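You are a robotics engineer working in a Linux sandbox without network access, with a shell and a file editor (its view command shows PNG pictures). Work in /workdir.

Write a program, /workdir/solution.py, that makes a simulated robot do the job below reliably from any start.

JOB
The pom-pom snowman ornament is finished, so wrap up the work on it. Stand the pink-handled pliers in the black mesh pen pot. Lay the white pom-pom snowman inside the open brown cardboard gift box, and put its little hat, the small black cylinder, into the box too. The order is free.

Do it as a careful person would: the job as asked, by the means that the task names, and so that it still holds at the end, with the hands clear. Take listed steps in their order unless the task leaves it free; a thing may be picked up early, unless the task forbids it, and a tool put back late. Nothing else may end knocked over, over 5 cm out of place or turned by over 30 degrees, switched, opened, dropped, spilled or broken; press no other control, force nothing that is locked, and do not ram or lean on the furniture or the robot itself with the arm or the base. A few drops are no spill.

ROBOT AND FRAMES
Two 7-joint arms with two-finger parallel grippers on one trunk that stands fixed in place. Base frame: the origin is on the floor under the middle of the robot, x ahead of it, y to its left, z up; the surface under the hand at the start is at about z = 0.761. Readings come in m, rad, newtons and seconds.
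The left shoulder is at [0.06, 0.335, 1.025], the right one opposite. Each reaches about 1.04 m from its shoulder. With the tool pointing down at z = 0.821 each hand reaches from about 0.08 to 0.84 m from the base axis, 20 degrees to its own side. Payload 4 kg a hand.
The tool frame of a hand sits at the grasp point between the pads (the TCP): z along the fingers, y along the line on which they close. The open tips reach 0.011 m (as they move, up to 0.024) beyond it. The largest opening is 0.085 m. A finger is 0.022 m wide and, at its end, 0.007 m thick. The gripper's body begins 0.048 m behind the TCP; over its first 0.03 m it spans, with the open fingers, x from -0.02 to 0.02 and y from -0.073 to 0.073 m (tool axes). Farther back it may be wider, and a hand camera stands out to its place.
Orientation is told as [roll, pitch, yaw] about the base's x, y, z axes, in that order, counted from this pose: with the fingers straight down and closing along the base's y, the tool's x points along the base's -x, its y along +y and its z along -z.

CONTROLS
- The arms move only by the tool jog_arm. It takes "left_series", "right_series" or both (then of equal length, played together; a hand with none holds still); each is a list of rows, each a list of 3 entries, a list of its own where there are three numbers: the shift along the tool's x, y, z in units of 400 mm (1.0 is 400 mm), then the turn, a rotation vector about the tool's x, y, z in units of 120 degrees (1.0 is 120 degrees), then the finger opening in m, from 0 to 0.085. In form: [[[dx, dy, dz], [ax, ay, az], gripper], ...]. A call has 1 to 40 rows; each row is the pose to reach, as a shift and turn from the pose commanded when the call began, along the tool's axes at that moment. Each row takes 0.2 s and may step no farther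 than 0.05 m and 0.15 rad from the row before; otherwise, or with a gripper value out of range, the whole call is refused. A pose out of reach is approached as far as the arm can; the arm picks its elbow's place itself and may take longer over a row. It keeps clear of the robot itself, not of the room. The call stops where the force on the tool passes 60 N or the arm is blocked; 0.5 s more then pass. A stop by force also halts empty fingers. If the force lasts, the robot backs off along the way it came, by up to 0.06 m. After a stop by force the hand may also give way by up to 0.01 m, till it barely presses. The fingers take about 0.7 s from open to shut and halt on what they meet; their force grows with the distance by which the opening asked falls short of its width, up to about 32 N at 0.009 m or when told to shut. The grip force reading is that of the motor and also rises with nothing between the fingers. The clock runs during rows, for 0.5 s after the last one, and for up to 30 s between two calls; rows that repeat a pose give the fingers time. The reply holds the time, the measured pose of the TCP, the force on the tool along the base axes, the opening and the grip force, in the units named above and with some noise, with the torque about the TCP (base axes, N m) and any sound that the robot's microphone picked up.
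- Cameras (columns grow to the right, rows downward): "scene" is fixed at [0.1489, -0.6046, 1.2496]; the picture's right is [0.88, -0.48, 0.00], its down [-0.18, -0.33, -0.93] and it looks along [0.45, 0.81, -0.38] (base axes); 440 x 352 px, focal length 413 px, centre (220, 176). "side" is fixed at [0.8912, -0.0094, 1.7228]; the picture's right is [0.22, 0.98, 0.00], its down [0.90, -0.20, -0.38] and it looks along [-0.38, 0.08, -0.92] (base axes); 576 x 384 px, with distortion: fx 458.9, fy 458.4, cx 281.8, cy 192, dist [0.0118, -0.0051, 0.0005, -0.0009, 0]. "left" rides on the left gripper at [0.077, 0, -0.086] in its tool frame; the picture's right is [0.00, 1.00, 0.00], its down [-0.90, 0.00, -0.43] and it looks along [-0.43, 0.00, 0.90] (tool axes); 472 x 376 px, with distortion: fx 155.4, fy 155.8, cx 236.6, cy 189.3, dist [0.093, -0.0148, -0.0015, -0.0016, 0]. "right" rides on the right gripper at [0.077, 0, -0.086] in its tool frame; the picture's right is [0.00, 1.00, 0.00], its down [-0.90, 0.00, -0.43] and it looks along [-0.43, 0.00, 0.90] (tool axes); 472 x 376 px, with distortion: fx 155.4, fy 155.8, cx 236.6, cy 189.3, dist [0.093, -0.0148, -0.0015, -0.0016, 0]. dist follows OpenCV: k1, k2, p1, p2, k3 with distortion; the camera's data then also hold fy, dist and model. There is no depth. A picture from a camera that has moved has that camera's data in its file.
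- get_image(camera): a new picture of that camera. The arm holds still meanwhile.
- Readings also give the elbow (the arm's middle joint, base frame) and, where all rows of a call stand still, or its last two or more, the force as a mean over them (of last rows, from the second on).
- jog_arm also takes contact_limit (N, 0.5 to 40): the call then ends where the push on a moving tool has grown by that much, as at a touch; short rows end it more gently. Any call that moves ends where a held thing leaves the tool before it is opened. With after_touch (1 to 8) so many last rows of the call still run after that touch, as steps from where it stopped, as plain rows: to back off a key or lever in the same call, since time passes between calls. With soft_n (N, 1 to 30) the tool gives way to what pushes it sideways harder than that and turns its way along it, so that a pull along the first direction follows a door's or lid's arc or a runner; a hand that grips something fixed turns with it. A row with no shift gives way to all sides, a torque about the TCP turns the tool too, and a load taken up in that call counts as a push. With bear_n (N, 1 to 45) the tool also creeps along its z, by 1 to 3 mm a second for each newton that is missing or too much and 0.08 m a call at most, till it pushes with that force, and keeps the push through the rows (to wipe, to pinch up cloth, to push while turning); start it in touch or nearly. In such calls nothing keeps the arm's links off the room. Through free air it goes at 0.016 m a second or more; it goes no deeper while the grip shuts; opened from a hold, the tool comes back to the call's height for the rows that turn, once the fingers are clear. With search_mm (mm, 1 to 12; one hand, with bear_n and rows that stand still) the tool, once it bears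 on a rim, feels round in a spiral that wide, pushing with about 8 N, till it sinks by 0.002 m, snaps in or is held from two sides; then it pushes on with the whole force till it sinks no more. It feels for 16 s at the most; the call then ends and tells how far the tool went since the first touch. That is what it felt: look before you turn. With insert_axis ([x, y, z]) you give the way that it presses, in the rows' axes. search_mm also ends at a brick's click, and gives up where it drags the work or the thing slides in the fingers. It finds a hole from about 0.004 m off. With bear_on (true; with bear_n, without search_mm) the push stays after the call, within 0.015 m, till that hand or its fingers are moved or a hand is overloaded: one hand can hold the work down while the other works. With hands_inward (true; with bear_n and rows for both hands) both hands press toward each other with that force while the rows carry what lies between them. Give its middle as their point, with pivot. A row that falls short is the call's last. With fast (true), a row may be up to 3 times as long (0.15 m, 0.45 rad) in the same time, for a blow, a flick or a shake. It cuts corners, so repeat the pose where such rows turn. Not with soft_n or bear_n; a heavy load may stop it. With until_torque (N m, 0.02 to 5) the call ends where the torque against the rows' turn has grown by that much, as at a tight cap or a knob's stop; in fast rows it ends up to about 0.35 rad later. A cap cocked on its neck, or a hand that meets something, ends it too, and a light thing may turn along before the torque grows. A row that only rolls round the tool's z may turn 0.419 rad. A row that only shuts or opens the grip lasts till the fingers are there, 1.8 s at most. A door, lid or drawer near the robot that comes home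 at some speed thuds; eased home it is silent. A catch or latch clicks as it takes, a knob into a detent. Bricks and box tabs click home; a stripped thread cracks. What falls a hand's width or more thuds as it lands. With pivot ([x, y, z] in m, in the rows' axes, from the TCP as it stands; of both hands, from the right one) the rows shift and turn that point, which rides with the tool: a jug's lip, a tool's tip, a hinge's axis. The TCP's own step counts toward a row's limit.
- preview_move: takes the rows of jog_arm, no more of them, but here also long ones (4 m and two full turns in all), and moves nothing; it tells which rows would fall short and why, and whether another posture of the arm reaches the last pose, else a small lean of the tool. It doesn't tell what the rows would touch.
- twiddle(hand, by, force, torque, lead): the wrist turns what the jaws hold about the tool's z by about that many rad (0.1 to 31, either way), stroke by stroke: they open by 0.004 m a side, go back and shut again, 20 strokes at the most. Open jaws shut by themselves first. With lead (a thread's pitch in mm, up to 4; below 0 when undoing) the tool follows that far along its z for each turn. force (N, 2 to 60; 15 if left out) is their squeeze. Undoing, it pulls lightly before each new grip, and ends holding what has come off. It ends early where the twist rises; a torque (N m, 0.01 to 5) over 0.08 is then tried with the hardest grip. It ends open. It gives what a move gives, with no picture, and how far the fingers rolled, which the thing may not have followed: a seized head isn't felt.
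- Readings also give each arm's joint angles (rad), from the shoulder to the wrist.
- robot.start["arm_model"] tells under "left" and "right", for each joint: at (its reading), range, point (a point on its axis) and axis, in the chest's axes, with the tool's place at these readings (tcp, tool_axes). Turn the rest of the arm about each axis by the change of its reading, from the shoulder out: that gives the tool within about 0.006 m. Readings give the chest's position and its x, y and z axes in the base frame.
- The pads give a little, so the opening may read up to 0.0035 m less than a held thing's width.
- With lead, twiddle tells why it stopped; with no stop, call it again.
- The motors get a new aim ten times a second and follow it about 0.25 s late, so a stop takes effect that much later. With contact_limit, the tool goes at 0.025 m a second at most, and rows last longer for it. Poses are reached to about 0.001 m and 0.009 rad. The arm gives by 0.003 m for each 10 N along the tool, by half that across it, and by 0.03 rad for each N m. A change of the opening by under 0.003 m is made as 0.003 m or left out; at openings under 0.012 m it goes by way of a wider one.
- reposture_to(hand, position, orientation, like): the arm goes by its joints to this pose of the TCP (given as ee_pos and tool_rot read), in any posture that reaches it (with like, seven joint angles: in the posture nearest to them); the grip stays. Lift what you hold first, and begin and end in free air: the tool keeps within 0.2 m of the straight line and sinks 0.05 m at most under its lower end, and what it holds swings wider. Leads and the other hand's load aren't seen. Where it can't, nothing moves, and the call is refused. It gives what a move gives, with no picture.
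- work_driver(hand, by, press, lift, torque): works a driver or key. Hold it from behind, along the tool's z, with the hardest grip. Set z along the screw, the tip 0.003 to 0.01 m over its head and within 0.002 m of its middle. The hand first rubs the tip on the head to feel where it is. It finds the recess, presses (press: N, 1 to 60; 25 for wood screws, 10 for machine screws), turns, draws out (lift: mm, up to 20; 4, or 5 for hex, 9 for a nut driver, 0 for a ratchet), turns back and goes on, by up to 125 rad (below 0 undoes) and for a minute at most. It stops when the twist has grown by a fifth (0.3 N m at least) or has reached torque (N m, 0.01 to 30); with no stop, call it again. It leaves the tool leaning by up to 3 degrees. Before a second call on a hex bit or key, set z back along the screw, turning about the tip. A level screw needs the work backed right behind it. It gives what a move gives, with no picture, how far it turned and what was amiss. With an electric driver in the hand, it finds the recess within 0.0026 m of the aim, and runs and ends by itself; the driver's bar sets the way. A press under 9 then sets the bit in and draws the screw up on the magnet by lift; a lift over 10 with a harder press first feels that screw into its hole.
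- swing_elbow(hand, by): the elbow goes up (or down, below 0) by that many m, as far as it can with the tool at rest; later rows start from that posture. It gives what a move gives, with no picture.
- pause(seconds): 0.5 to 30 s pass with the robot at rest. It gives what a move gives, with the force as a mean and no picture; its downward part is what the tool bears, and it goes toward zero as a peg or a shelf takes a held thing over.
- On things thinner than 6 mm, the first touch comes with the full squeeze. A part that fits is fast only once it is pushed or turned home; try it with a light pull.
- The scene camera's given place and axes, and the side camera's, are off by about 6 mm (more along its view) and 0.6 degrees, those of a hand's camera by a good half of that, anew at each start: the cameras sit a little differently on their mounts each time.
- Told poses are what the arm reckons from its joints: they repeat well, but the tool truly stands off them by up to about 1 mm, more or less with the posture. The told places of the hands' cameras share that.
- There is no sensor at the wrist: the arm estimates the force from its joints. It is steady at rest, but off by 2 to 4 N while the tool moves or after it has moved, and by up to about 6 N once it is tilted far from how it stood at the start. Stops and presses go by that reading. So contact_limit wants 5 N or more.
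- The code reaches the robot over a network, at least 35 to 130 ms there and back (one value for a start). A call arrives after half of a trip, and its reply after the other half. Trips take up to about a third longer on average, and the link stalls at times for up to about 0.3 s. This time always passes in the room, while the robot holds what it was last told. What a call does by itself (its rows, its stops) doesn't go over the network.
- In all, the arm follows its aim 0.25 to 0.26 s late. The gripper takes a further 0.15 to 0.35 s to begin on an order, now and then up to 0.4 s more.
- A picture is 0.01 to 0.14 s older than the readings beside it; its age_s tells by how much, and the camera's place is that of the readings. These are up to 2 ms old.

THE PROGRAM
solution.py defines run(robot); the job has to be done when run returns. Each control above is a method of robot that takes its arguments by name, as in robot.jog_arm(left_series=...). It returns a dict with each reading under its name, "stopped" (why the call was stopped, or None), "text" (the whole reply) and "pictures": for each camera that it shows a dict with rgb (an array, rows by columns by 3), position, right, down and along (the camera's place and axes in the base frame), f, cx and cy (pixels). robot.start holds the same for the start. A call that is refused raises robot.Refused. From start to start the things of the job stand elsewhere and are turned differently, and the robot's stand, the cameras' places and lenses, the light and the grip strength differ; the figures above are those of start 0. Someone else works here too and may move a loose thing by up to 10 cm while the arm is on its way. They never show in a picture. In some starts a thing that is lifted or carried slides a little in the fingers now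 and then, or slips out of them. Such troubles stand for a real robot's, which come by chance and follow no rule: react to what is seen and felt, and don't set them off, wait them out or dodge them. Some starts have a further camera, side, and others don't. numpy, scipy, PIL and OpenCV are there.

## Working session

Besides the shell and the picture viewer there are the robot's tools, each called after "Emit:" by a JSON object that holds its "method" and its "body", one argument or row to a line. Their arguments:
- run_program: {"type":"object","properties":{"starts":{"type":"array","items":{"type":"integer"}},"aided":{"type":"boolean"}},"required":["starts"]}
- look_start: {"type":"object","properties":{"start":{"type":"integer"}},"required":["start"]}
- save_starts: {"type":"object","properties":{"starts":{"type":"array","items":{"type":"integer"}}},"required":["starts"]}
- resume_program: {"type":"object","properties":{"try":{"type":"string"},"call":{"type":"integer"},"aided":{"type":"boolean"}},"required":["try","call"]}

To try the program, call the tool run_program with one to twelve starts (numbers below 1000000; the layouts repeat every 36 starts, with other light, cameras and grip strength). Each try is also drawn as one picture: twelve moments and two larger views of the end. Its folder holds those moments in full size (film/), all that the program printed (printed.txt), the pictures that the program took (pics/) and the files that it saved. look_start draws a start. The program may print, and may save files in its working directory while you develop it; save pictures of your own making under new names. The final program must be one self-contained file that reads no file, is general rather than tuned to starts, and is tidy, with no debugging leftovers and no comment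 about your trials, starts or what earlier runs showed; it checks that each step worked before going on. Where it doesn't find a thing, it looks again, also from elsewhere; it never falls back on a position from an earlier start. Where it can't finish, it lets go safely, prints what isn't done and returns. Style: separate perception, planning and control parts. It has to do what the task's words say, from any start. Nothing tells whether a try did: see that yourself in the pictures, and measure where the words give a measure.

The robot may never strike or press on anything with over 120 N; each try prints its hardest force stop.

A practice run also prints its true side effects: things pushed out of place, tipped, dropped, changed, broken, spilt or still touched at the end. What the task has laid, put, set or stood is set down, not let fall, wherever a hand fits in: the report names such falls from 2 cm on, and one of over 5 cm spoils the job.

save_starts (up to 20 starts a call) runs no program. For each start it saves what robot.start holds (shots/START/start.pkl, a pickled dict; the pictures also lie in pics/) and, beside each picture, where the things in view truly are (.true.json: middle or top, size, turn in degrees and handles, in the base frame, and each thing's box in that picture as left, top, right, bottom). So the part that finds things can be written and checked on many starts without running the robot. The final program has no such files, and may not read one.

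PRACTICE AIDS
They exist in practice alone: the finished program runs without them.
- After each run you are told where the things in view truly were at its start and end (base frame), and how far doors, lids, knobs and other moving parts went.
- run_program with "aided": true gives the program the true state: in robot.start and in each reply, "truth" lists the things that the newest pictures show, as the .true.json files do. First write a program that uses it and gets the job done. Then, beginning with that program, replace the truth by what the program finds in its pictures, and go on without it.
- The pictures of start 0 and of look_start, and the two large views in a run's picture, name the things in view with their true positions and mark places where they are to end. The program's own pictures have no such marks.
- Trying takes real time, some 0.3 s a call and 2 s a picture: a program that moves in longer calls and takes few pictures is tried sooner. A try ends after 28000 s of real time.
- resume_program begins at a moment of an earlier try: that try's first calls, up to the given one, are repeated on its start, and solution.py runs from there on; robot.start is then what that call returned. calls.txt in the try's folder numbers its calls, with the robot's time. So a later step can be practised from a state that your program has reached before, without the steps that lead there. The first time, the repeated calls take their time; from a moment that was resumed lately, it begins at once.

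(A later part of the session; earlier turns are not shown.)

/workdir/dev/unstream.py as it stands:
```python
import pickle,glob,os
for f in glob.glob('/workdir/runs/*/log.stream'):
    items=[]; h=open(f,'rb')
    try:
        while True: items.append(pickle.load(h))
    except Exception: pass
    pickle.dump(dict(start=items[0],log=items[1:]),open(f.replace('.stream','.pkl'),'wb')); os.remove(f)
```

Emit:
{"method": "run_program", "body": {
  "starts": [292,296,297,298,299,300,301,302,303,304,305,306]
}}

```text
start 292: the program ran to its end; ended at 177 s after 116 calls; force stops 0; side effects: none; picture: runs/044_start292/film.png
truly, at the start (base frame, m): cutting pliers middle [0.466, 0.049, 0.766], turned 48.0 degrees; pen pot middle [0.907, -0.043, 0.81], turned 147.0 degrees; pom-pom snowman middle [0.536, -0.151, 0.784]; gift box top [0.62, -0.108, 0.766], turned 133.0 degrees; toy hat crown middle [0.458, -0.09, 0.772], turned -142.0 degrees; gift box middle [0.621, -0.109, 0.797], turned 133.0 degrees; glue gun middle [0.494, -0.222, 0.81], turned 3.0 degrees; glue gun trigger middle [0.479, -0.223, 0.791], turned to -0.0 degrees (shut 0.0, open 16.0); drip tile middle [0.572, -0.23, 0.763], turned -87.0 degrees; pliers handle middle [0.483, 0.035, 0.766], turned to -0.0 degrees (shut 0.0, open 38.0); yarn ball middle [0.808, -0.212, 0.806], turned -115.0 degrees
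truly, at the end (base frame, m): cutting pliers middle [0.911, -0.056, 0.835], turned 172.0 degrees; pen pot middle [0.907, -0.043, 0.81], turned 147.0 degrees; pom-pom snowman middle [0.629, -0.12, 0.79]; gift box top [0.621, -0.108, 0.765], turned 133.0 degrees; toy hat crown middle [0.628, -0.084, 0.777], turned -89.0 degrees; gift box middle [0.621, -0.109, 0.796], turned 133.0 degrees
truly, parts that move: glue gun trigger turns from 0 (shut) to 16 (open) degrees: -0 at the start, -0 to -0 on the way, -0 at the end; pliers handle turns from 0 (shut) to 38 (open) degrees: -0 at the start, -0 to -0 on the way, -0 at the end; grey second winding arch turns from 0 (shut) to 120 (open) degrees: 0 at the start, 0 to 0 on the way, 0 at the end; grey first winding arch turns from 0 (shut) to 120 (open) degrees: -0 at the start, -0 to -0 on the way, -0 at the end; brown second winding arch turns from 0 (shut) to 120 (open) degrees: -0 at the start, -0 to -0 on the way, -0 at the end; wire stand turns from 0 (shut) to 100 (open) degrees: -0 at the start, -0 to -0 on the way, -0 at the end; heat switch slides from 0 (shut) to 5 (open) mm: -0 at the start, -0 to -0 on the way, -0 at the end; brown first winding arch turns from 0 (shut) to 120 (open) degrees: 0 at the start, 0 to 0 on the way, 0 at the end
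Done: the hat into the box.
Done: the snowman into the box.
Done: the pliers into the pot.
t 177 looks 38 cpu 43 mem 225

start 296: the program ran to its end; ended at 207 s after 145 calls; force stops 0; side effects: none; picture: runs/044_start296/film.png
truly, at the start (base frame, m): cutting pliers middle [0.551, 0.026, 0.766], turned 173.0 degrees; pen pot middle [0.82, 0.181, 0.81], turned -53.0 degrees; pom-pom snowman middle [0.685, -0.178, 0.784]; gift box top [0.74, -0.06, 0.765], turned 0.0 degrees; toy hat crown middle [0.529, -0.115, 0.772], turned 150.0 degrees; gift box middle [0.74, -0.06, 0.796], turned 0.0 degrees; glue gun middle [0.706, -0.258, 0.81], turned 48.0 degrees; pliers handle middle [0.552, 0.048, 0.766], turned to -0.0 degrees (shut 0.0, open 38.0)
truly, at the end (base frame, m): cutting pliers middle [0.838, 0.169, 0.843], turned -176.0 degrees; pen pot middle [0.82, 0.181, 0.81], turned -53.0 degrees; pom-pom snowman middle [0.728, -0.063, 0.79]; gift box top [0.74, -0.06, 0.765], turned 0.0 degrees; toy hat crown middle [0.758, -0.035, 0.776], turned -119.0 degrees; gift box middle [0.74, -0.06, 0.796], turned 0.0 degrees
truly, parts that move: pliers handle turns from 0 (shut) to 38 (open) degrees: -0 at the start, -0 to -0 on the way, 0 at the end; grey second winding arch turns from 0 (shut) to 120 (open) degrees: 0 at the start, 0 to 0 on the way, 0 at the end; grey first winding arch turns from 0 (shut) to 120 (open) degrees: -0 at the start, -0 to -0 on the way, -0 at the end; brown second winding arch turns from 0 (shut) to 120 (open) degrees: -0 at the start, -0 to -0 on the way, -0 at the end; brown first winding arch turns from 0 (shut) to 120 (open) degrees: 0 at the start, 0 to 0 on the way, 0 at the end; wire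 stand turns from 0 (shut) to 100 (open) degrees: -0 at the start, -0 to -0 on the way, -0 at the end; glue gun trigger turns from 0 (shut) to 16 (open) degrees: -0 at the start, -0 to -0 on the way, -0 at the end; heat switch slides from 0 (shut) to 5 (open) mm: -0 at the start, -0 to -0 on the way, -0 at the end
Setback with the hat: the cameras show the hat out of place.
Setback with the pliers: the left hand did not get through (stopped in row 4 (left hand): the held thing left the tool; the commanded pose is now the measured one).
Done: the hat into the box.
Done: the snowman into the box.
Done: the pliers into the pot.
t 207 looks 48 cpu 52 mem 248

start 297: the program ran to its end; ended at 167 s after 116 calls; force stops 0; side effects: none; picture: runs/044_start297/film.png
truly, at the start (base frame, m): cutting pliers middle [0.567, 0.106, 0.766], turned 130.0 degrees; pen pot middle [0.868, 0.011, 0.81], turned 138.0 degrees; pom-pom snowman middle [0.536, -0.151, 0.784]; gift box top [0.684, -0.117, 0.765], turned -42.0 degrees; toy hat crown middle [0.346, -0.026, 0.772], turned -63.0 degrees; gift box middle [0.684, -0.117, 0.796], turned -42.0 degrees; glue gun middle [0.494, -0.222, 0.81], turned 3.0 degrees; glue gun trigger middle [0.479, -0.223, 0.791], turned to -0.0 degrees (shut 0.0, open 16.0); wire stand middle [0.529, -0.221, 0.767], turned to -0.0 degrees (shut 0.0, open 100.0); drip tile middle [0.572, -0.23, 0.763], turned -87.0 degrees; pliers handle middle [0.582, 0.121, 0.766], turned to -0.0 degrees (shut 0.0, open 38.0)
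truly, at the end (base frame, m): cutting pliers middle [0.882, -0.003, 0.842], turned 172.0 degrees; pen pot middle [0.868, 0.011, 0.81], turned 138.0 degrees; pom-pom snowman middle [0.681, -0.124, 0.789]; gift box top [0.685, -0.116, 0.765], turned -43.0 degrees; toy hat crown middle [0.694, -0.088, 0.776], turned -17.0 degrees; gift box middle [0.685, -0.116, 0.796], turned -43.0 degrees
truly, parts that move: glue gun trigger turns from 0 (shut) to 16 (open) degrees: -0 at the start, -0 to -0 on the way, -0 at the end; wire stand turns from 0 (shut) to 100 (open) degrees: -0 at the start, -0 to -0 on the way, -0 at the end; pliers handle turns from 0 (shut) to 38 (open) degrees: -0 at the start, -0 to -0 on the way, -0 at the end; grey second winding arch turns from 0 (shut) to 120 (open) degrees: 0 at the start, 0 to 0 on the way, 0 at the end; grey first winding arch turns from 0 (shut) to 120 (open) degrees: -0 at the start, -0 to -0 on the way, -0 at the end; brown second winding arch turns from 0 (shut) to 120 (open) degrees: -0 at the start, -0 to -0 on the way, -0 at the end; heat switch slides from 0 (shut) to 5 (open) mm: -0 at the start, -0 to -0 on the way, -0 at the end; brown first winding arch turns from 0 (shut) to 120 (open) degrees: 0 at the start, 0 to 0 on the way, 0 at the end
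Done: the hat into the box.
Done: the snowman into the box.
Done: the pliers into the pot.
t 167 looks 38 cpu 44 mem 226

start 298: the program ran to its end; ended at 180 s after 126 calls; force stops 0; side effects: none; picture: runs/044_start298/film.png
truly, at the start (base frame, m): cutting pliers middle [0.674, 0.15, 0.766], turned -66.0 degrees; pen pot middle [0.995, 0.014, 0.81], turned -38.0 degrees; pom-pom snowman middle [0.642, -0.115, 0.784]; gift box top [0.746, -0.069, 0.765], turned -69.0 degrees; toy hat crown middle [0.566, 0.079, 0.772], turned -132.0 degrees; gift box middle [0.746, -0.069, 0.796], turned -69.0 degrees; glue gun middle [0.6, -0.187, 0.81], turned 3.0 degrees; glue gun trigger middle [0.585, -0.188, 0.791], turned to -0.0 degrees (shut 0.0, open 16.0); drip tile middle [0.678, -0.195, 0.763], turned -87.0 degrees
truly, at the end (base frame, m): cutting pliers middle [1.01, -0.002, 0.843], turned 176.0 degrees; pen pot middle [0.995, 0.014, 0.81], turned -38.0 degrees; pom-pom snowman middle [0.748, -0.066, 0.792]; toy hat crown middle [0.775, -0.075, 0.776], turned 156.0 degrees; gift box middle [0.746, -0.069, 0.796], turned -69.0 degrees
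truly, parts that move: glue gun trigger turns from 0 (shut) to 16 (open) degrees: -0 at the start, -0 to -0 on the way, -0 at the end; pliers handle turns from 0 (shut) to 38 (open) degrees: 0 at the start, 0 to 0 on the way, -0 at the end; grey second winding arch turns from 0 (shut) to 120 (open) degrees: 0 at the start, 0 to 0 on the way, 0 at the end; grey first winding arch turns from 0 (shut) to 120 (open) degrees: -0 at the start, -0 to -0 on the way, -0 at the end; wire stand turns from 0 (shut) to 100 (open) degrees: -0 at the start, -0 to -0 on the way, -0 at the end; heat switch slides from 0 (shut) to 5 (open) mm: -0 at the start, -0 to -0 on the way, -0 at the end; brown second winding arch turns from 0 (shut) to 120 (open) degrees: -0 at the start, -0 to -0 on the way, -0 at the end; brown first winding arch turns from 0 (shut) to 120 (open) degrees: 0 at the start, 0 to 0 on the way, 0 at the end
Setback with the hat: the cameras show the hat out of place.
Done: the hat into the box.
Done: the snowman into the box.
Done: the pliers into the pot.
t 180 looks 42 cpu 46 mem 239

start 299: the program ran to its end; ended at 168 s after 116 calls; force stops 0; side effects: none; picture: runs/044_start299/film.png
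truly, at the start (base frame, m): cutting pliers middle [0.53, -0.006, 0.766], turned 41.0 degrees; pen pot middle [0.787, 0.225, 0.81], turned 64.0 degrees; pom-pom snowman middle [0.685, -0.178, 0.784]; gift box top [0.74, -0.06, 0.765], turned 0.0 degrees; toy hat crown middle [0.461, -0.258, 0.772], turned 123.0 degrees; gift box middle [0.74, -0.06, 0.796], turned 0.0 degrees; checked ribbon middle [0.557, 0.147, 0.766], its own corners [[0.548, 0.173, 0.763], [0.525, 0.095, 0.761], [0.526, 0.095, 0.77], [0.548, 0.173, 0.772]], 36% lying open; ribbon spool middle [0.564, 0.15, 0.767], turned -24.0 degrees; grey second winding arch middle [0.613, 0.237, 0.769], turned to 0.0 degrees (shut 0.0, open 120.0); pom-pom maker middle [0.619, 0.25, 0.771], turned -15.0 degrees; pipe cleaner middle [0.629, 0.155, 0.763]; grey first winding arch middle [0.624, 0.262, 0.769], turned to -0.0 degrees (shut 0.0, open 120.0); brown second winding arch middle [0.626, 0.293, 0.769], turned to -0.0 degrees (shut 0.0, open 120.0); pliers handle middle [0.546, -0.022, 0.766], turned to -0.0 degrees (shut 0.0, open 38.0); pom-pom maker middle [0.642, 0.297, 0.771], turned -70.0 degrees; brown first winding arch middle [0.658, 0.3, 0.769], turned to 0.0 degrees (shut 0.0, open 120.0)
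truly, at the end (base frame, m): cutting pliers middle [0.802, 0.211, 0.842], turned 174.0 degrees; pen pot middle [0.787, 0.225, 0.81], turned 64.0 degrees; pom-pom snowman middle [0.748, -0.061, 0.789]; gift box top [0.74, -0.06, 0.765], turned 0.0 degrees; toy hat crown middle [0.764, -0.038, 0.776], turned 158.0 degrees; gift box middle [0.74, -0.06, 0.796], turned 0.0 degrees
truly, parts that move: grey second winding arch turns from 0 (shut) to 120 (open) degrees: 0 at the start, 0 to 0 on the way, 0 at the end; grey first winding arch turns from 0 (shut) to 120 (open) degrees: -0 at the start, -0 to -0 on the way, -0 at the end; brown second winding arch turns from 0 (shut) to 120 (open) degrees: -0 at the start, -0 to -0 on the way, -0 at the end; pliers handle turns from 0 (shut) to 38 (open) degrees: -0 at the start, -0 to -0 on the way, 0 at the end; brown first winding arch turns from 0 (shut) to 120 (open) degrees: 0 at the start, 0 to 0 on the way, 0 at the end; wire stand turns from 0 (shut) to 100 (open) degrees: -0 at the start, -0 to -0 on the way, -0 at the end; glue gun trigger turns from 0 (shut) to 16 (open) degrees: -0 at the start, -0 to -0 on the way, -0 at the end; heat switch slides from 0 (shut) to 5 (open) mm: -0 at the start, -0 to -0 on the way, -0 at the end
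Done: the hat into the box.
Done: the snowman into the box.
Done: the pliers into the pot.
t 168 looks 38 cpu 39 mem 224

start 300: the program ran to its end; ended at 180 s after 116 calls; force stops 0; side effects: none; picture: runs/044_start300/film.png
truly, at the start (base frame, m): cutting pliers middle [0.625, 0.25, 0.766], turned 46.0 degrees; pen pot middle [0.897, -0.019, 0.81], turned -139.0 degrees; pom-pom snowman middle [0.536, -0.151, 0.784]; gift box top [0.656, -0.136, 0.765], turned 122.0 degrees; toy hat crown middle [0.493, -0.043, 0.772], turned -158.0 degrees; gift box middle [0.656, -0.136, 0.796], turned 122.0 degrees; glue gun middle [0.494, -0.222, 0.81], turned 3.0 degrees; glue gun trigger middle [0.479, -0.223, 0.791], turned to -0.0 degrees (shut 0.0, open 16.0); drip tile middle [0.572, -0.23, 0.763], turned -87.0 degrees; pliers handle middle [0.641, 0.236, 0.766], turned to -0.0 degrees (shut 0.0, open 38.0); checked ribbon middle [0.674, 0.17, 0.766], its own corners [[0.687, 0.194, 0.763], [0.615, 0.156, 0.761], [0.616, 0.155, 0.77], [0.687, 0.194, 0.772]], 36% lying open; ribbon spool middle [0.682, 0.167, 0.767], turned -69.0 degrees; pipe cleaner middle [0.691, 0.017, 0.763]; pipe cleaner middle [0.731, 0.125, 0.763]
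truly, at the end (base frame, m): cutting pliers middle [0.893, -0.019, 0.844], turned -117.0 degrees; pen pot middle [0.897, -0.019, 0.81], turned -139.0 degrees; pom-pom snowman middle [0.645, -0.126, 0.791]; gift box top [0.656, -0.136, 0.765], turned 122.0 degrees; toy hat crown middle [0.683, -0.135, 0.776], turned -124.0 degrees; gift box middle [0.656, -0.136, 0.796], turned 122.0 degrees
truly, parts that move: glue gun trigger turns from 0 (shut) to 16 (open) degrees: -0 at the start, -0 to -0 on the way, -0 at the end; pliers handle turns from 0 (shut) to 38 (open) degrees: -0 at the start, -0 to -0 on the way, 0 at the end; grey second winding arch turns from 0 (shut) to 120 (open) degrees: 0 at the start, 0 to 0 on the way, 0 at the end; grey first winding arch turns from 0 (shut) to 120 (open) degrees: -0 at the start, -0 to -0 on the way, -0 at the end; brown second winding arch turns from 0 (shut) to 120 (open) degrees: -0 at the start, -0 to -0 on the way, -0 at the end; wire stand turns from 0 (shut) to 100 (open) degrees: -0 at the start, -0 to -0 on the way, -0 at the end; heat switch slides from 0 (shut) to 5 (open) mm: -0 at the start, -0 to -0 on the way, -0 at the end; brown first winding arch turns from 0 (shut) to 120 (open) degrees: 0 at the start, 0 to 0 on the way, 0 at the end
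Done: the hat into the box.
Done: the snowman into the box.
Done: the pliers into the pot.
t 180 looks 38 cpu 45 mem 220

start 301: the program ran to its end; ended at 200 s after 140 calls; force stops 0; side effects: none; picture: runs/044_start301/film.png
truly, at the start (base frame, m): cutting pliers middle [0.399, 0.563, 0.766], turned 127.0 degrees; pen pot middle [0.668, 0.77, 0.81], turned -87.0 degrees; pom-pom snowman middle [0.535, 0.372, 0.784]; gift box top [0.607, 0.467, 0.765], turned -4.0 degrees; toy hat crown middle [0.464, 0.458, 0.772], turned 93.0 degrees; gift box middle [0.607, 0.467, 0.796], turned -4.0 degrees; pliers handle middle [0.415, 0.578, 0.766], turned to -0.0 degrees (shut 0.0, open 38.0); glue gun middle [0.556, 0.292, 0.81], turned 48.0 degrees; glue gun trigger middle [0.547, 0.281, 0.791], turned to -0.0 degrees (shut 0.0, open 16.0); pipe cleaner middle [0.526, 0.6, 0.763]; checked ribbon middle [0.407, 0.697, 0.766], its own corners [[0.398, 0.723, 0.763], [0.375, 0.645, 0.761], [0.376, 0.645, 0.77], [0.398, 0.723, 0.772]], 36% lying open; ribbon spool middle [0.414, 0.7, 0.767], turned -24.0 degrees
truly, at the end (base frame, m): cutting pliers middle [0.67, 0.758, 0.834], turned 48.0 degrees; pen pot middle [0.668, 0.77, 0.81], turned -87.0 degrees; pom-pom snowman middle [0.621, 0.47, 0.791]; gift box top [0.607, 0.467, 0.765], turned -4.0 degrees; toy hat crown middle [0.615, 0.44, 0.776], turned 171.0 degrees; gift box middle [0.607, 0.467, 0.796], turned -4.0 degrees
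truly, parts that move: pliers handle turns from 0 (shut) to 38 (open) degrees: -0 at the start, -0 to -0 on the way, 0 at the end; glue gun trigger turns from 0 (shut) to 16 (open) degrees: -0 at the start, -0 to -0 on the way, -0 at the end; grey second winding arch turns from 0 (shut) to 120 (open) degrees: 0 at the start, 0 to 0 on the way, 0 at the end; grey first winding arch turns from 0 (shut) to 120 (open) degrees: -0 at the start, -0 to -0 on the way, -0 at the end; wire stand turns from 0 (shut) to 100 (open) degrees: -0 at the start, -0 to -0 on the way, -0 at the end; heat switch slides from 0 (shut) to 5 (open) mm: -0 at the start, -0 to -0 on the way, -0 at the end; brown first winding arch turns from 0 (shut) to 120 (open) degrees: 0 at the start, 0 to 0 on the way, 0 at the end; brown second winding arch turns from 0 (shut) to 120 (open) degrees: -0 at the start, -0 to -0 on the way, -0 at the end
Setback with the pliers: the left hand did not get through (stopped in row 4 (left hand): the held thing left the tool; the commanded pose is now the measured one).
Setback with the pliers: the left hand did not get through (stopped in row 7 (left hand): the held thing left the tool; the commanded pose is now the measured one).
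Done: the hat into the box.
Done: the snowman into the box.
Done: the pliers into the pot.
t 200 looks 46 cpu 54 mem 248

start 302: the program ran to its end; ended at 259 s after 177 calls; force stops 0; side effects: gift box was pushed out of place; picture: runs/044_start302/film.png
truly, at the start (base frame, m): cutting pliers middle [0.733, 0.067, 0.767], turned -5.0 degrees; pen pot middle [0.814, 0.214, 0.81], turned -150.0 degrees; pom-pom snowman middle [0.685, -0.178, 0.784]; gift box top [0.724, -0.073, 0.766], turned 30.0 degrees; toy hat crown middle [0.56, -0.155, 0.772], turned -44.0 degrees; gift box middle [0.724, -0.074, 0.797], turned 30.0 degrees; checked ribbon middle [0.557, 0.147, 0.766], its own corners [[0.548, 0.173, 0.763], [0.525, 0.095, 0.761], [0.526, 0.095, 0.77], [0.548, 0.173, 0.772]], 37% lying open; ribbon spool middle [0.564, 0.15, 0.767], turned -24.0 degrees; grey second winding arch middle [0.613, 0.237, 0.769], turned to 0.0 degrees (shut 0.0, open 120.0); pipe cleaner middle [0.627, 0.158, 0.769]; pom-pom maker middle [0.619, 0.25, 0.771], turned -15.0 degrees; grey first winding arch middle [0.624, 0.262, 0.769], turned to -0.0 degrees (shut 0.0, open 120.0); brown second winding arch middle [0.626, 0.293, 0.769], turned to -0.0 degrees (shut 0.0, open 120.0); pom-pom maker middle [0.642, 0.297, 0.771], turned -70.0 degrees; brown first winding arch middle [0.658, 0.3, 0.769], turned to 0.0 degrees (shut 0.0, open 120.0); pipe cleaner middle [0.676, 0.05, 0.764]
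truly, at the end (base frame, m): cutting pliers middle [0.824, 0.222, 0.834], turned 161.0 degrees; pen pot middle [0.814, 0.214, 0.81], turned -150.0 degrees; pom-pom snowman middle [0.752, -0.122, 0.789]; gift box top [0.748, -0.126, 0.765], turned 2.0 degrees; toy hat crown middle [0.771, -0.1, 0.776], turned -42.0 degrees; gift box middle [0.748, -0.126, 0.796], turned 2.0 degrees
truly, parts that move: grey second winding arch turns from 0 (shut) to 120 (open) degrees: 0 at the start, 0 to 0 on the way, 0 at the end; grey first winding arch turns from 0 (shut) to 120 (open) degrees: -0 at the start, -0 to -0 on the way, -0 at the end; brown second winding arch turns from 0 (shut) to 120 (open) degrees: -0 at the start, -0 to -0 on the way, -0 at the end; brown first winding arch turns from 0 (shut) to 120 (open) degrees: 0 at the start, 0 to 0 on the way, 0 at the end; pliers handle turns from 0 (shut) to 38 (open) degrees: 0.1 at the start, -0 to 0.4 on the way, 0.4 at the end; glue gun trigger turns from 0 (shut) to 16 (open) degrees: -0 at the start, -0 to -0 on the way, -0 at the end; wire stand turns from 0 (shut) to 100 (open) degrees: -0 at the start, -0 to -0 on the way, -0 at the end; heat switch slides from 0 (shut) to 5 (open) mm: -0 at the start, -0 to -0 on the way, -0 at the end
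Setback with the hat: the cameras show the hat out of place.
Setback with the pliers: the left hand did not get through (stopped in row 6 (left hand): the held thing left the tool; the commanded pose is now the measured one).
Setback with the pliers: the left hand did not get through (stopped in row 3 (left hand): the held thing left the tool; the commanded pose is now the measured one).
Setback with the pliers: no way was found to put the pliers into the pot.
Setback with the pliers: the left hand did not get through (stopped in row 4 (left hand): the held thing left the tool; the commanded pose is now the measured one).
Done: the hat into the box.
Done: the snowman into the box.
Done: the pliers into the pot.
t 259 looks 58 cpu 65 mem 273

start 303: the program ran to its end; ended at 164 s after 116 calls; force stops 0; side effects: none; picture: runs/044_start303/film.png
truly, at the start (base frame, m): cutting pliers middle [0.605, 0.14, 0.766], turned 122.0 degrees; pen pot middle [0.882, 0.05, 0.81], turned 12.0 degrees; pom-pom snowman middle [0.571, -0.115, 0.784]; gift box top [0.693, -0.071, 0.765], turned -45.0 degrees; toy hat crown middle [0.469, -0.039, 0.772], turned -38.0 degrees; gift box middle [0.693, -0.071, 0.796], turned -45.0 degrees; pliers handle middle [0.623, 0.152, 0.766], turned to -0.0 degrees (shut 0.0, open 38.0); glue gun middle [0.529, -0.187, 0.81], turned 3.0 degrees; glue gun trigger middle [0.514, -0.188, 0.791], turned to -0.0 degrees (shut 0.0, open 16.0); checked ribbon middle [0.71, 0.205, 0.766], its own corners [[0.722, 0.23, 0.763], [0.651, 0.191, 0.761], [0.651, 0.191, 0.77], [0.722, 0.23, 0.772]], 36% lying open; ribbon spool middle [0.717, 0.202, 0.767], turned -69.0 degrees; drip tile middle [0.607, -0.195, 0.763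], turned -87.0 degrees; pipe cleaner middle [0.726, 0.053, 0.763]
truly, at the end (base frame, m): cutting pliers middle [0.893, 0.033, 0.841], turned 144.0 degrees; pen pot middle [0.882, 0.05, 0.81], turned 12.0 degrees; pom-pom snowman middle [0.689, -0.076, 0.79]; gift box top [0.695, -0.068, 0.765], turned -46.0 degrees; toy hat crown middle [0.705, -0.039, 0.776], turned 0.0 degrees; gift box middle [0.695, -0.068, 0.796], turned -46.0 degrees
truly, parts that move: pliers handle turns from 0 (shut) to 38 (open) degrees: -0 at the start, -0 to -0 on the way, -0 at the end; glue gun trigger turns from 0 (shut) to 16 (open) degrees: -0 at the start, -0 to -0 on the way, -0 at the end; grey second winding arch turns from 0 (shut) to 120 (open) degrees: 0 at the start, 0 to 0 on the way, 0 at the end; grey first winding arch turns from 0 (shut) to 120 (open) degrees: -0 at the start, -0 to -0 on the way, -0 at the end; brown second winding arch turns from 0 (shut) to 120 (open) degrees: -0 at the start, -0 to -0 on the way, -0 at the end; wire stand turns from 0 (shut) to 100 (open) degrees: -0 at the start, -0 to -0 on the way, -0 at the end; heat switch slides from 0 (shut) to 5 (open) mm: -0 at the start, -0 to -0 on the way, -0 at the end; brown first winding arch turns from 0 (shut) to 120 (open) degrees: 0 at the start, 0 to 0 on the way, 0 at the end
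Done: the hat into the box.
Done: the snowman into the box.
Done: the pliers into the pot.
t 164 looks 38 cpu 43 mem 224

start 304: the program ran to its end; ended at 152 s after 108 calls; force stops 0; side effects: none; picture: runs/044_start304/film.png
truly, at the start (base frame, m): cutting pliers middle [0.699, -0.002, 0.766], turned -90.0 degrees; pen pot middle [0.924, -0.027, 0.81], turned 35.0 degrees; pom-pom snowman middle [0.571, -0.115, 0.784]; gift box top [0.709, -0.263, 0.765], turned 119.0 degrees; toy hat crown middle [0.361, -0.074, 0.772], turned -119.0 degrees; gift box middle [0.709, -0.263, 0.796], turned 119.0 degrees; glue gun middle [0.529, -0.187, 0.81], turned 3.0 degrees; glue gun trigger middle [0.514, -0.188, 0.791], turned to -0.0 degrees (shut 0.0, open 16.0); drip tile middle [0.607, -0.195, 0.763], turned -87.0 degrees; pliers handle middle [0.677, -0.004, 0.766], turned to -0.0 degrees (shut 0.0, open 38.0)
truly, at the end (base frame, m): cutting pliers middle [0.938, -0.042, 0.842], turned 162.0 degrees; pen pot middle [0.924, -0.027, 0.81], turned 35.0 degrees; pom-pom snowman middle [0.702, -0.267, 0.79]; gift box top [0.71, -0.261, 0.765], turned 119.0 degrees; toy hat crown middle [0.726, -0.234, 0.776], turned 167.0 degrees; gift box middle [0.71, -0.261, 0.796], turned 119.0 degrees
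truly, parts that move: glue gun trigger turns from 0 (shut) to 16 (open) degrees: -0 at the start, -0 to -0 on the way, -0 at the end; pliers handle turns from 0 (shut) to 38 (open) degrees: -0 at the start, -0 to 0.1 on the way, 0.1 at the end; heat switch slides from 0 (shut) to 5 (open) mm: -0 at the start, -0 to -0 on the way, -0 at the end; wire stand turns from 0 (shut) to 100 (open) degrees: -0 at the start, -0 to -0 on the way, -0 at the end; grey second winding arch turns from 0 (shut) to 120 (open) degrees: 0 at the start, 0 to 0 on the way, 0 at the end; grey first winding arch turns from 0 (shut) to 120 (open) degrees: -0 at the start, -0 to -0 on the way, -0 at the end; brown first winding arch turns from 0 (shut) to 120 (open) degrees: 0 at the start, 0 to 0 on the way, 0 at the end
Done: the hat into the box.
Done: the snowman into the box.
Done: the pliers into the pot.
t 152 looks 36 cpu 40 mem 230

start 305: the program ran to its end; ended at 188 s after 131 calls; force stops 0; side effects: none; picture: runs/044_start305/film.png
truly, at the start (base frame, m): cutting pliers middle [0.653, 0.149, 0.766], turned 98.0 degrees; pen pot middle [0.954, -0.009, 0.81], turned -22.0 degrees; pom-pom snowman middle [0.606, -0.08, 0.784]; gift box top [0.728, -0.035, 0.765], turned -45.0 degrees; toy hat crown middle [0.484, -0.088, 0.772], turned 132.0 degrees; gift box middle [0.728, -0.035, 0.796], turned -45.0 degrees; glue gun middle [0.564, -0.152, 0.81], turned 3.0 degrees; glue gun trigger middle [0.55, -0.152, 0.791], turned to -0.0 degrees (shut 0.0, open 16.0); drip tile middle [0.643, -0.159, 0.763], turned -87.0 degrees
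truly, at the end (base frame, m): cutting pliers middle [0.943, -0.014, 0.834], turned -31.0 degrees; pen pot middle [0.954, -0.009, 0.81], turned -22.0 degrees; pom-pom snowman middle [0.731, -0.033, 0.791]; gift box middle [0.728, -0.035, 0.796], turned -45.0 degrees
truly, parts that move: glue gun trigger turns from 0 (shut) to 16 (open) degrees: -0 at the start, -0 to -0 on the way, -0 at the end; pliers handle turns from 0 (shut) to 38 (open) degrees: -0 at the start, -0 to -0 on the way, -0 at the end; grey second winding arch turns from 0 (shut) to 120 (open) degrees: 0 at the start, 0 to 0 on the way, 0 at the end; grey first winding arch turns from 0 (shut) to 120 (open) degrees: -0 at the start, -0 to -0 on the way, -0 at the end; brown second winding arch turns from 0 (shut) to 120 (open) degrees: -0 at the start, -0 to -0 on the way, -0 at the end; heat switch slides from 0 (shut) to 5 (open) mm: -0 at the start, -0 to -0 on the way, -0 at the end; wire stand turns from 0 (shut) to 100 (open) degrees: -0 at the start, -0 to -0 on the way, -0 at the end; brown first winding arch turns from 0 (shut) to 120 (open) degrees: 0 at the start, 0 to 0 on the way, 0 at the end
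Setback with the hat: the right hand did not get through (stopped in row 7 (right hand): the held thing left the tool; the commanded pose is now the measured one).
Done: the hat into the box.
Done: the snowman into the box.
Done: the pliers into the pot.
t 188 looks 43 cpu 46 mem 248

start 306: the program ran to its end; ended at 246 s after 152 calls; force stops 0; side effects: none; picture: runs/044_start306/film.png
truly, at the start (base frame, m): cutting pliers middle [0.775, 0.248, 0.766], turned -140.0 degrees; pen pot middle [0.998, -0.049, 0.81], turned 96.0 degrees; pom-pom snowman middle [0.642, -0.186, 0.784]; gift box top [0.732, -0.147, 0.766], turned 154.0 degrees; toy hat crown middle [0.53, -0.079, 0.772], turned -112.0 degrees; gift box middle [0.732, -0.147, 0.797], turned 154.0 degrees; glue gun middle [0.6, -0.258, 0.81], turned 3.0 degrees; glue gun trigger middle [0.585, -0.258, 0.791], turned to -0.0 degrees (shut 0.0, open 16.0); wire stand middle [0.635, -0.256, 0.767], turned to -0.0 degrees (shut 0.0, open 100.0)
truly, at the end (base frame, m): cutting pliers middle [1.018, -0.051, 0.842], turned -164.0 degrees; pen pot middle [0.998, -0.049, 0.81], turned 96.0 degrees; pom-pom snowman middle [0.722, -0.136, 0.801]; gift box top [0.735, -0.145, 0.766], turned 155.0 degrees; toy hat crown middle [0.76, -0.134, 0.777], turned 134.0 degrees; gift box middle [0.736, -0.145, 0.797], turned 155.0 degrees
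truly, parts that move: glue gun trigger turns from 0 (shut) to 16 (open) degrees: -0 at the start, -0 to -0 on the way, -0 at the end; wire stand turns from 0 (shut) to 100 (open) degrees: -0 at the start, -0 to -0 on the way, -0 at the end; pliers handle turns from 0 (shut) to 38 (open) degrees: 0 at the start, 0 to 0 on the way, -0 at the end; grey second winding arch turns from 0 (shut) to 120 (open) degrees: 0 at the start, 0 to 0 on the way, 0 at the end; heat switch slides from 0 (shut) to 5 (open) mm: -0 at the start, -0 to -0 on the way, -0 at the end; grey first winding arch turns from 0 (shut) to 120 (open) degrees: -0 at the start, -0 to -0 on the way, -0 at the end; brown second winding arch turns from 0 (shut) to 120 (open) degrees: -0 at the start, -0 to -0 on the way, -0 at the end; brown first winding arch turns from 0 (shut) to 120 (open) degrees: 0 at the start, 0 to 0 on the way, 0 at the end
Setback with the hat: the cameras show the hat out of place.
Setback with the pliers: the pliers had to be moved to a better place first.
Done: the hat into the box.
Done: the snowman into the box.
Done: the pliers into the pot.
t 246 looks 49 cpu 66 mem 251
```

View /workdir/runs/044_start302/film.png

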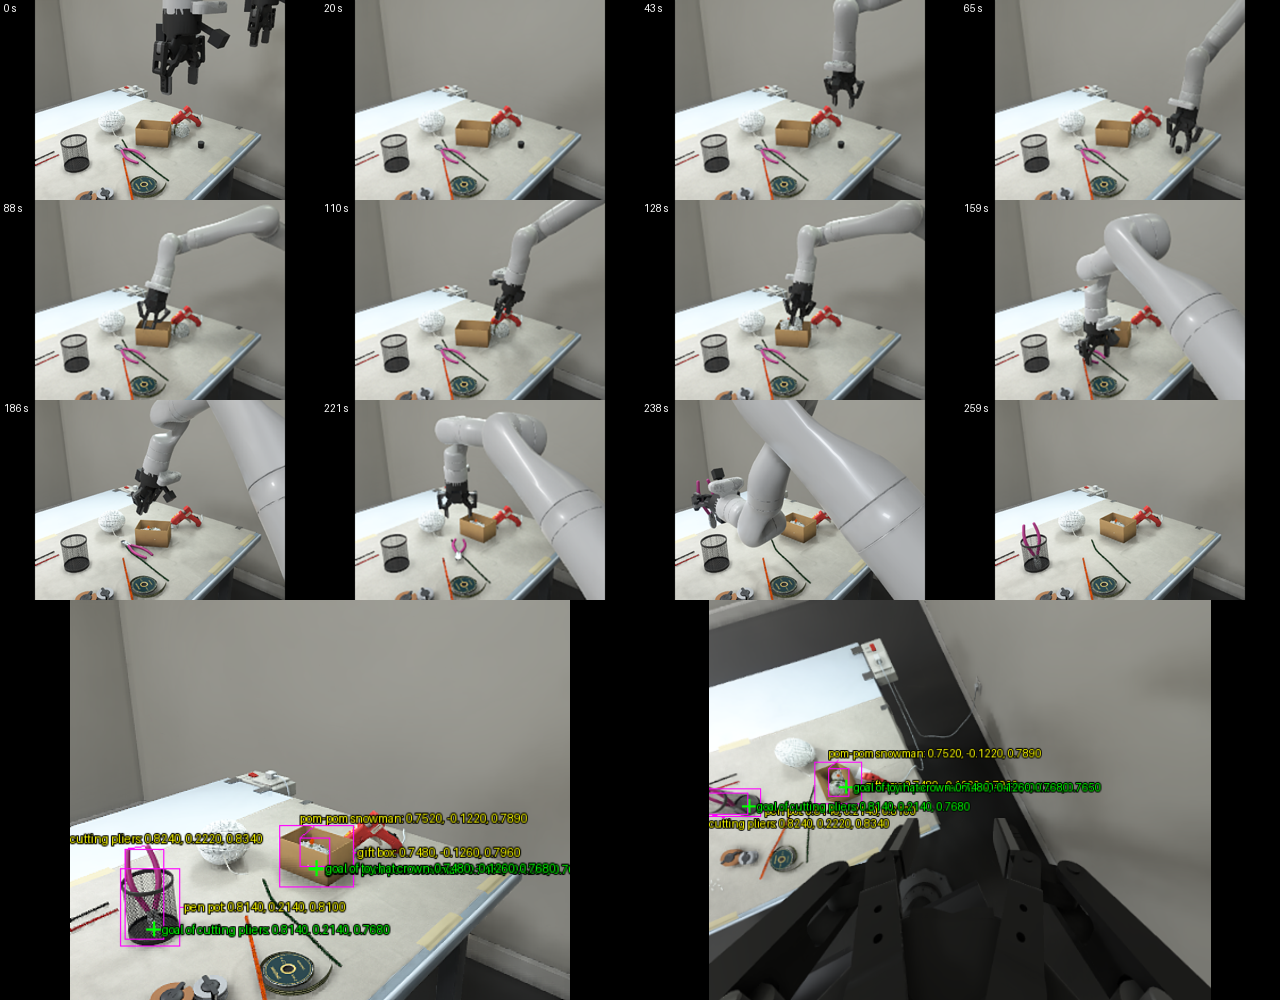

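```bash
cd /workdir && python dev/brief.py 044 >/dev/null 2>&1; cat runs/044_start302/calls.log | head -120
```

```text
   look 0 ['scene', 'right', 'left', 'side'] 
      search box 4 views ([723, -75, 796], 'tilt', 0, 'agree 0.95', '') true [0, 0, 0]
7 survey/use r 26  [410, -433, 1305] [15, 25, -168] q [-0.8, -0.2, -0.4, 1.3, -0.1, 1.5, 0.5] F [1, 2, 0] w 0.0852 0.1  
8 survey/use r 5  [380, -479, 1340] [0, 35, 156] q [-0.9, -0.2, -0.3, 1.3, -0.2, 1.5, 0.2] F [1, 1, -3] w 0.0852 0.1  
11 survey l 9  [558, 185, 1049] [-10, 11, 57] q [-0.1, 0.5, -0.3, 1.3, -0.1, 1.3, 1.9] F [0, 0, 1] w 0.0852 0.2  
   look 1 ['left'] 
14 survey l 14  [621, -12, 1020] [0, 35, 149] q [0.6, 0.5, 0.1, 1.5, -0.1, 0.5, 0.1] F [2, 1, 0] w 0.0852 0.0  
   look 2 ['left', 'scene', 'side'] 
20 survey/use l 15  [381, 375, 1340] [0, 35, -173] q [0.3, -0.3, 0.2, 1.3, 0.2, 1.5, -0.1] F [1, -1, -1] w 0.0852 0.2  
24 survey r 20  [575, -276, 1051] [11, 11, -67] q [-0.4, 0.5, -0.6, 1.3, 0.1, 1.3, 1.8] F [-1, 0, 0] w 0.0852 0.1  
   look 3 ['right'] 
28 survey r 14  [673, -95, 1020] [0, 35, -159] q [0.3, 0.5, -0.1, 1.5, 0.1, 0.6, -0.1] F [0, -1, -3] w 0.0852 0.1  
   look 4 ['right', 'scene', 'side'] 
      search box 12 views ([723, -75, 796], 'tilt', 0, 'agree 0.96', '') true [0, 0, 0]
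      search pot 12 views ([811, 209, 810], 'tilt', 0, 'agree 0.75', '') true [0, 0, 0]
      search pliers 12 views ([733, 56, 766], 'tilt', 0, 'agree 0.64', '') true [0, 0, 0]
      search snowman 12 views ([691, -176, 787], 'tilt', 0, 'agree 0.79', '') true [0, 0, 0]
      search hat 12 views ([560, -154, 772], 'tilt', 0, 'agree 0.80', '') true [0, 0, 0]
      plan hat ('right', 48, 'tilt', 8) 2.2s
43 pick r 14  [559, -151, 948] [0, -8, -74] q [0.2, 0.6, -0.4, 1.3, 0.4, 1.3, 1.2] F [2, 0, 0] w 0.0484 0.0  
   look 5 ['right'] 
      plan hat ('right', 48, 'tilt', 8) 2.0s
47 pick r 2  [559, -152, 904] [0, -8, -75] q [0.2, 0.7, -0.4, 1.4, 0.4, 1.2, 1.1] F [1, 0, 0] w 0.0484 0.0  
   look 6 ['right'] 
49 pick r 3  [559, -152, 853] [0, -8, -75] q [0.2, 0.8, -0.3, 1.4, 0.4, 1.0, 1.1] F [0, 0, 1] w 0.0484 0.1  
   look 7 ['right'] 
      UNCONFIRMED hat sight 1.00 agree 0.00 shift 68
      search hat 1 views ([500, -165, 772], 'tilt', 0, 'agree 0.82', '') true [0, 0, 0]
50 recover/rise r 3  [559, -152, 904] [0, -8, -75] q [0.2, 0.7, -0.4, 1.4, 0.4, 1.2, 1.2] F [2, 0, -1] w 0.0484 0.0  
   look 8 ['right', 'scene', 'side'] 
      plan hat ('right', 48, 'tilt', 8) 1.7s
56 pick r 5  [497, -163, 948] [0, -8, -105] q [0.3, 0.5, -0.3, 1.5, 0.3, 1.2, 0.7] F [2, 0, 0] w 0.0484 0.2  
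   look 9 ['right'] 
      plan hat ('right', 48, 'tilt', 16) 1.2s
59 pick r 5  [495, -173, 905] [0, 16, -90] q [-0.2, 0.5, -0.5, 1.7, -0.0, 0.8, 1.3] F [2, 1, -2] w 0.0484 0.1  
   look 10 ['right'] 
61 pick r 3  [494, -171, 853] [0, 16, -90] q [-0.2, 0.6, -0.5, 1.8, 0.0, 0.7, 1.3] F [0, 1, -2] w 0.0484 0.1  
   look 11 ['right'] 
62 pick r 1  [494, -172, 849] [0, 16, -90] q [-0.2, 0.6, -0.5, 1.8, 0.0, 0.7, 1.3] F [0, 0, -1] w 0.0484 0.0  
65 pick r 3 G [492, -172, 793] [0, 16, -90] q [-0.1, 0.7, -0.5, 1.9, 0.1, 0.5, 1.3] F [2, 0, 1] w 0.0484 0.0  
   look 12 ['right'] 
66 pick r 1  [492, -172, 794] [0, 16, -90] q [-0.1, 0.7, -0.5, 1.9, 0.1, 0.5, 1.3] F [1, 1, 1] w 0.0244 23.7  
68 pick/rise r 6  [492, -172, 913] [0, 16, -90] q [-0.2, 0.5, -0.5, 1.7, -0.0, 0.9, 1.3] F [0, 0, -2] w 0.0244 24.5  
   look 13 ['right'] load hat seen True merit 0.81 slid 0 d[0, 0, 0] [0, 0, 0]
74 place r 23  [746, -78, 936] [-15, 16, 116] q [0.6, 0.9, 0.4, 0.8, -0.1, 1.1, -1.5] F [-1, 0, -1] w 0.0244 24.1  
   look 14 ['right', 'scene', 'side'] load hat seen True merit 0.84 slid 0 d[0, 0, 0] [0, 0, 0]
82 place r 25  [730, -53, 916] [10, 16, -70] q [0.2, 1.0, -0.4, 0.7, 0.1, 1.3, 1.6] F [0, 0, -1] w 0.0244 23.8  
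83 place r 2  [730, -52, 914] [15, 16, -56] q [0.1, 1.1, -0.4, 0.7, 0.1, 1.3, 1.8] F [-1, 0, -2] w 0.0244 23.6  
   look 15 ['right'] load hat seen True merit 0.87 slid 0 d[0, 0, 0] [0, 0, 0]
85 place r 5  [730, -52, 878] [15, 15, -56] q [0.1, 1.1, -0.4, 0.7, 0.1, 1.2, 1.8] F [0, -1, 1] w 0.0244 23.7  
   look 16 ['right'] load hat seen True merit 0.86 slid 0 d[0, 0, 0] [0, 0, 0]
86 place r 1  [730, -52, 875] [14, 16, -56] q [0.1, 1.1, -0.4, 0.7, 0.1, 1.2, 1.8] F [0, 0, 0] w 0.0244 23.6  
88 place r 2 G [729, -52, 840] [14, 16, -56] q [0.1, 1.1, -0.4, 0.8, 0.1, 1.1, 1.8] F [1, -1, -1] w 0.0244 23.7  
   look 17 ['right'] load hat seen True merit 0.87 slid 0 d[0, 0, 0] [0, 0, 0]
90 place r 2 G [730, -51, 801] [14, 15, -56] q [0.1, 1.2, -0.4, 0.8, 0.1, 1.0, 1.8] F [1, -2, -1] w 0.0244 23.9  
   look 18 ['right'] load hat seen True merit 0.76 slid 0 d[0, 0, 0] [0, 0, 0]
92 place/let_go r 1  [730, -52, 801] [15, 15, -56] q [0.1, 1.2, -0.4, 0.8, 0.1, 1.0, 1.8] F [1, -1, -1] w 0.032 0.1  
95 place r 11  [730, -52, 841] [14, 15, -56] q [0.1, 1.1, -0.4, 0.8, 0.1, 1.1, 1.8] F [0, 0, -2] w 0.032 0.1  
96 place/rise r 4  [730, -51, 911] [14, 15, -56] q [0.1, 1.1, -0.4, 0.7, 0.1, 1.3, 1.8] F [0, 2, -1] w 0.032 0.2  
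   look 19 ['right', 'scene', 'side'] 
      search hat 3 views ([734, -40, 776], 'tilt', 0, 'agree 0.87', 'stowed') true [0, 0, 0]
      plan snowman ('right', 66, 'tilt', 16) 2.1s
104 pick r 18  [665, -184, 946] [0, 16, -178] q [0.4, 0.6, 0.2, 1.3, -0.1, 0.9, -0.2] F [0, 0, -1] w 0.066 0.0  
   look 20 ['right'] 
      plan snowman ('right', 66, 'tilt', 16) 2.8s
108 pick r 2  [665, -182, 900] [0, 16, -178] q [0.4, 0.7, 0.2, 1.4, -0.1, 0.8, -0.2] F [2, 0, -1] w 0.066 0.0  
   look 21 ['right'] 
110 pick r 2  [665, -184, 864] [0, 16, -178] q [0.4, 0.7, 0.2, 1.4, -0.1, 0.7, -0.2] F [0, 1, -2] w 0.066 0.1  
   look 22 ['right'] 
111 pick r 1  [664, -183, 857] [0, 16, -178] q [0.4, 0.7, 0.2, 1.5, -0.1, 0.7, -0.1] F [1, 0, -2] w 0.066 0.1  
114 pick r 3 G [665, -183, 802] [0, 16, -178] q [0.4, 0.8, 0.2, 1.5, -0.1, 0.6, -0.2] F [-1, 0, 0] w 0.066 0.1  
   look 23 ['right'] 
116 pick r 1  [665, -183, 803] [0, 16, -178] q [0.4, 0.8, 0.2, 1.5, -0.1, 0.6, -0.2] F [-1, 0, 0] w 0.0236 5.2  
118 pick/rise r 6  [665, -183, 922] [0, 16, -178] q [0.4, 0.7, 0.2, 1.4, -0.1, 0.8, -0.2] F [0, 0, -2] w 0.0228 3.0  
   look 24 ['right'] load snowman seen True merit 0.62 slid 0 d[0, 0, 0] [0, 0, 0]
120 place r 6  [712, -78, 953] [-14, -4, 156] q [0.3, 1.0, 0.2, 0.6, -0.4, 1.5, -0.6] F [0, -1, -2] w 0.0224 2.6  
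   look 25 ['right', 'scene', 'side'] load snowman seen True merit 0.61 slid 0 d[0, 0, 0] [0, 0, 0]
123 place r 1  [712, -76, 933] [-13, -5, 156] q [0.3, 1.0, 0.2, 0.6, -0.4, 1.4, -0.6] F [1, 1, -2] w 0.0224 2.6  
   look 26 ['right'] load snowman seen True merit 0.60 slid 0 d[0, 0, 0] [0, 0, 0]
125 place r 5  [712, -77, 895] [-14, -4, 155] q [0.3, 1.0, 0.1, 0.7, -0.4, 1.3, -0.6] F [1, 0, -1] w 0.0224 2.9  
   look 27 ['right'] load snowman seen True merit 0.60 slid 0 d[0, 0, 0] [0, 0, 0]
126 place r 1  [712, -77, 893] [-13, -4, 156] q [0.3, 1.0, 0.1, 0.7, -0.4, 1.3, -0.6] F [1, 0, 0] w 0.0224 2.9  
128 place r 2 G [712, -77, 858] [-13, -5, 155] q [0.3, 1.0, 0.1, 0.8, -0.4, 1.3, -0.6] F [0, 1, -1] w 0.0224 1.9  
   look 28 ['right'] load snowman seen True merit 0.65 slid 0 d[0, 0, 0] [0, 0, 0]
130 place r 2 G [712, -78, 826] [-13, -4, 156] q [0.3, 1.1, 0.1, 0.8, -0.4, 1.2, -0.6] F [0, 0, 0] w 0.0224 2.9  
   look 29 ['right'] load snowman seen True merit 0.52 slid 0 d[0, 0, 0] [0, 0, 0]
132 place/let_go r 1  [712, -78, 826] [-13, -4, 156] q [0.3, 1.1, 0.1, 0.8, -0.4, 1.2, -0.6] F [0, 0, 0] w 0.0584 0.0  
134 place r 11  [712, -78, 866] [-13, -4, 156] q [0.3, 1.0, 0.1, 0.8, -0.4, 1.3, -0.6] F [0, 1, -2] w 0.0584 0.0  
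136 place/rise r 3  [712, -77, 909] [-13, -4, 156] q [0.3, 1.0, 0.1, 0.7, -0.4, 1.4, -0.6] F [2, 1, -1] w 0.0584 0.1  
   look 30 ['right', 'scene', 'side'] 
      search snowman 3 views ([725, -64, 791], 'tilt', 0, 'agree 0.79', 'stowed') true [0, 0, 0]
      plan pliers ('left', 70, 'tilt', 0) 1.0s
142 pick/use r 19  [381, -482, 1338] [0, 35, 156] q [-0.1, -0.2, 0.2, 1.3, 0.1, 1.5, -0.1] F [1, 1, -2] w 0.0584 0.1  
149 pick l 25  [668, 104, 1031] [-1, -6, 20] q [0.4, 0.8, -0.1, 0.7, 0.1, 1.6, 2.4] F [0, 2, 0] w 0.0704 0.0  
150 pick l 4  [675, 65, 941] [0, 0, -7] q [0.4, 1.0, -0.2, 0.6, 0.1, 1.6, 2.8] F [0, 0, 1] w 0.0704 0.0  
   look 31 ['left'] 
      plan pliers ('left', 70, 'tilt', 0) 0.9s
153 pick l 2  [676, 65, 898] [0, 0, -6] q [0.4, 1.0, -0.2, 0.7, 0.1, 1.5, 2.8] F [0, -1, 2] w 0.0704 0.1  
   look 32 ['left'] 
155 pick l 3  [676, 65, 841] [0, 0, -7] q [0.4, 1.1, -0.2, 0.8, 0.2, 1.3, 2.8] F [2, -1, 1] w 0.0704 0.0  
   look 33 ['left'] 
156 pick l 1  [675, 64, 834] [0, 0, -6] q [0.4, 1.1, -0.2, 0.8, 0.2, 1.3, 2.8] F [1, 0, 2] w 0.0704 0.1  
159 pick l 3 G [675, 64, 780] [0, 0, -6] q [0.4, 1.1, -0.1, 0.8, 0.1, 1.2, 2.8] F [0, -1, 2] w 0.0704 0.1  
   look 34 ['left'] 
160 pick l 1  [676, 64, 782] [0, 0, -6] q [0.4, 1.1, -0.1, 0.8, 0.1, 1.2, 2.8] F [0, 1, 4] w 0.052 23.5  
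162 pick/rise l 7  [676, 64, 871] [0, 0, -6] q [0.4, 1.0, -0.2, 0.7, 0.1, 1.4, 2.8] F [0, 0, 1] w 0.0364 0.1 stopped in row 6 (left hand): the held thing left the tool; the commanded pose is now the measured one 
163 recover l 1  [676, 64, 871] [0, 0, -6] q [0.4, 1.0, -0.2, 0.7, 0.1, 1.4, 2.8] F [0, 0, 0] w 0.0184 0.0  
165 recover/rise l 4  [676, 64, 950] [0, 0, -6] q [0.4, 1.0, -0.2, 0.5, 0.1, 1.6, 2.8] F [0, 1, 1] w 0.0184 0.2  
   look 35 ['left', 'scene', 'side'] 
      search pliers 3 views ([732, 28, 766], 'tilt', 0, 'agree 0.71', '') true [0, 0, 0]
      plan pliers ('left', 70, 'tilt', 21) 1.2s
171 pick l 4  [685, 29, 945] [0, -21, -10] q [0.4, 0.8, -0.1, 1.1, 0.3, 0.9, 2.7] F [2, -1, 0] w 0.07 0.1  
   look 36 ['left'] 
      plan pliers ('left', 70, 'tilt', 21) 1.0s
174 pick l 2  [676, 29, 901] [0, -21, -1] q [0.5, 0.8, -0.0, 1.2, 0.3, 0.8, 2.5] F [-1, 0, 1] w 0.07 0.1  
   look 37 ['left'] 
175 pick l 3  [677, 28, 843] [0, -21, -1] q [0.5, 0.9, -0.0, 1.3, 0.3, 0.7, 2.4] F [0, 0, -1] w 0.07 0.0  
   look 38 ['left'] 
176 pick l 1  [676, 29, 837] [0, -21, -1] q [0.5, 0.9, -0.0, 1.3, 0.3, 0.7, 2.4] F [-1, -1, -1] w 0.07 0.1  
179 pick l 3 G [677, 29, 782] [0, -21, -1] q [0.5, 1.0, 0.0, 1.3, 0.3, 0.6, 2.4] F [0, 0, 2] w 0.07 0.1  
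```

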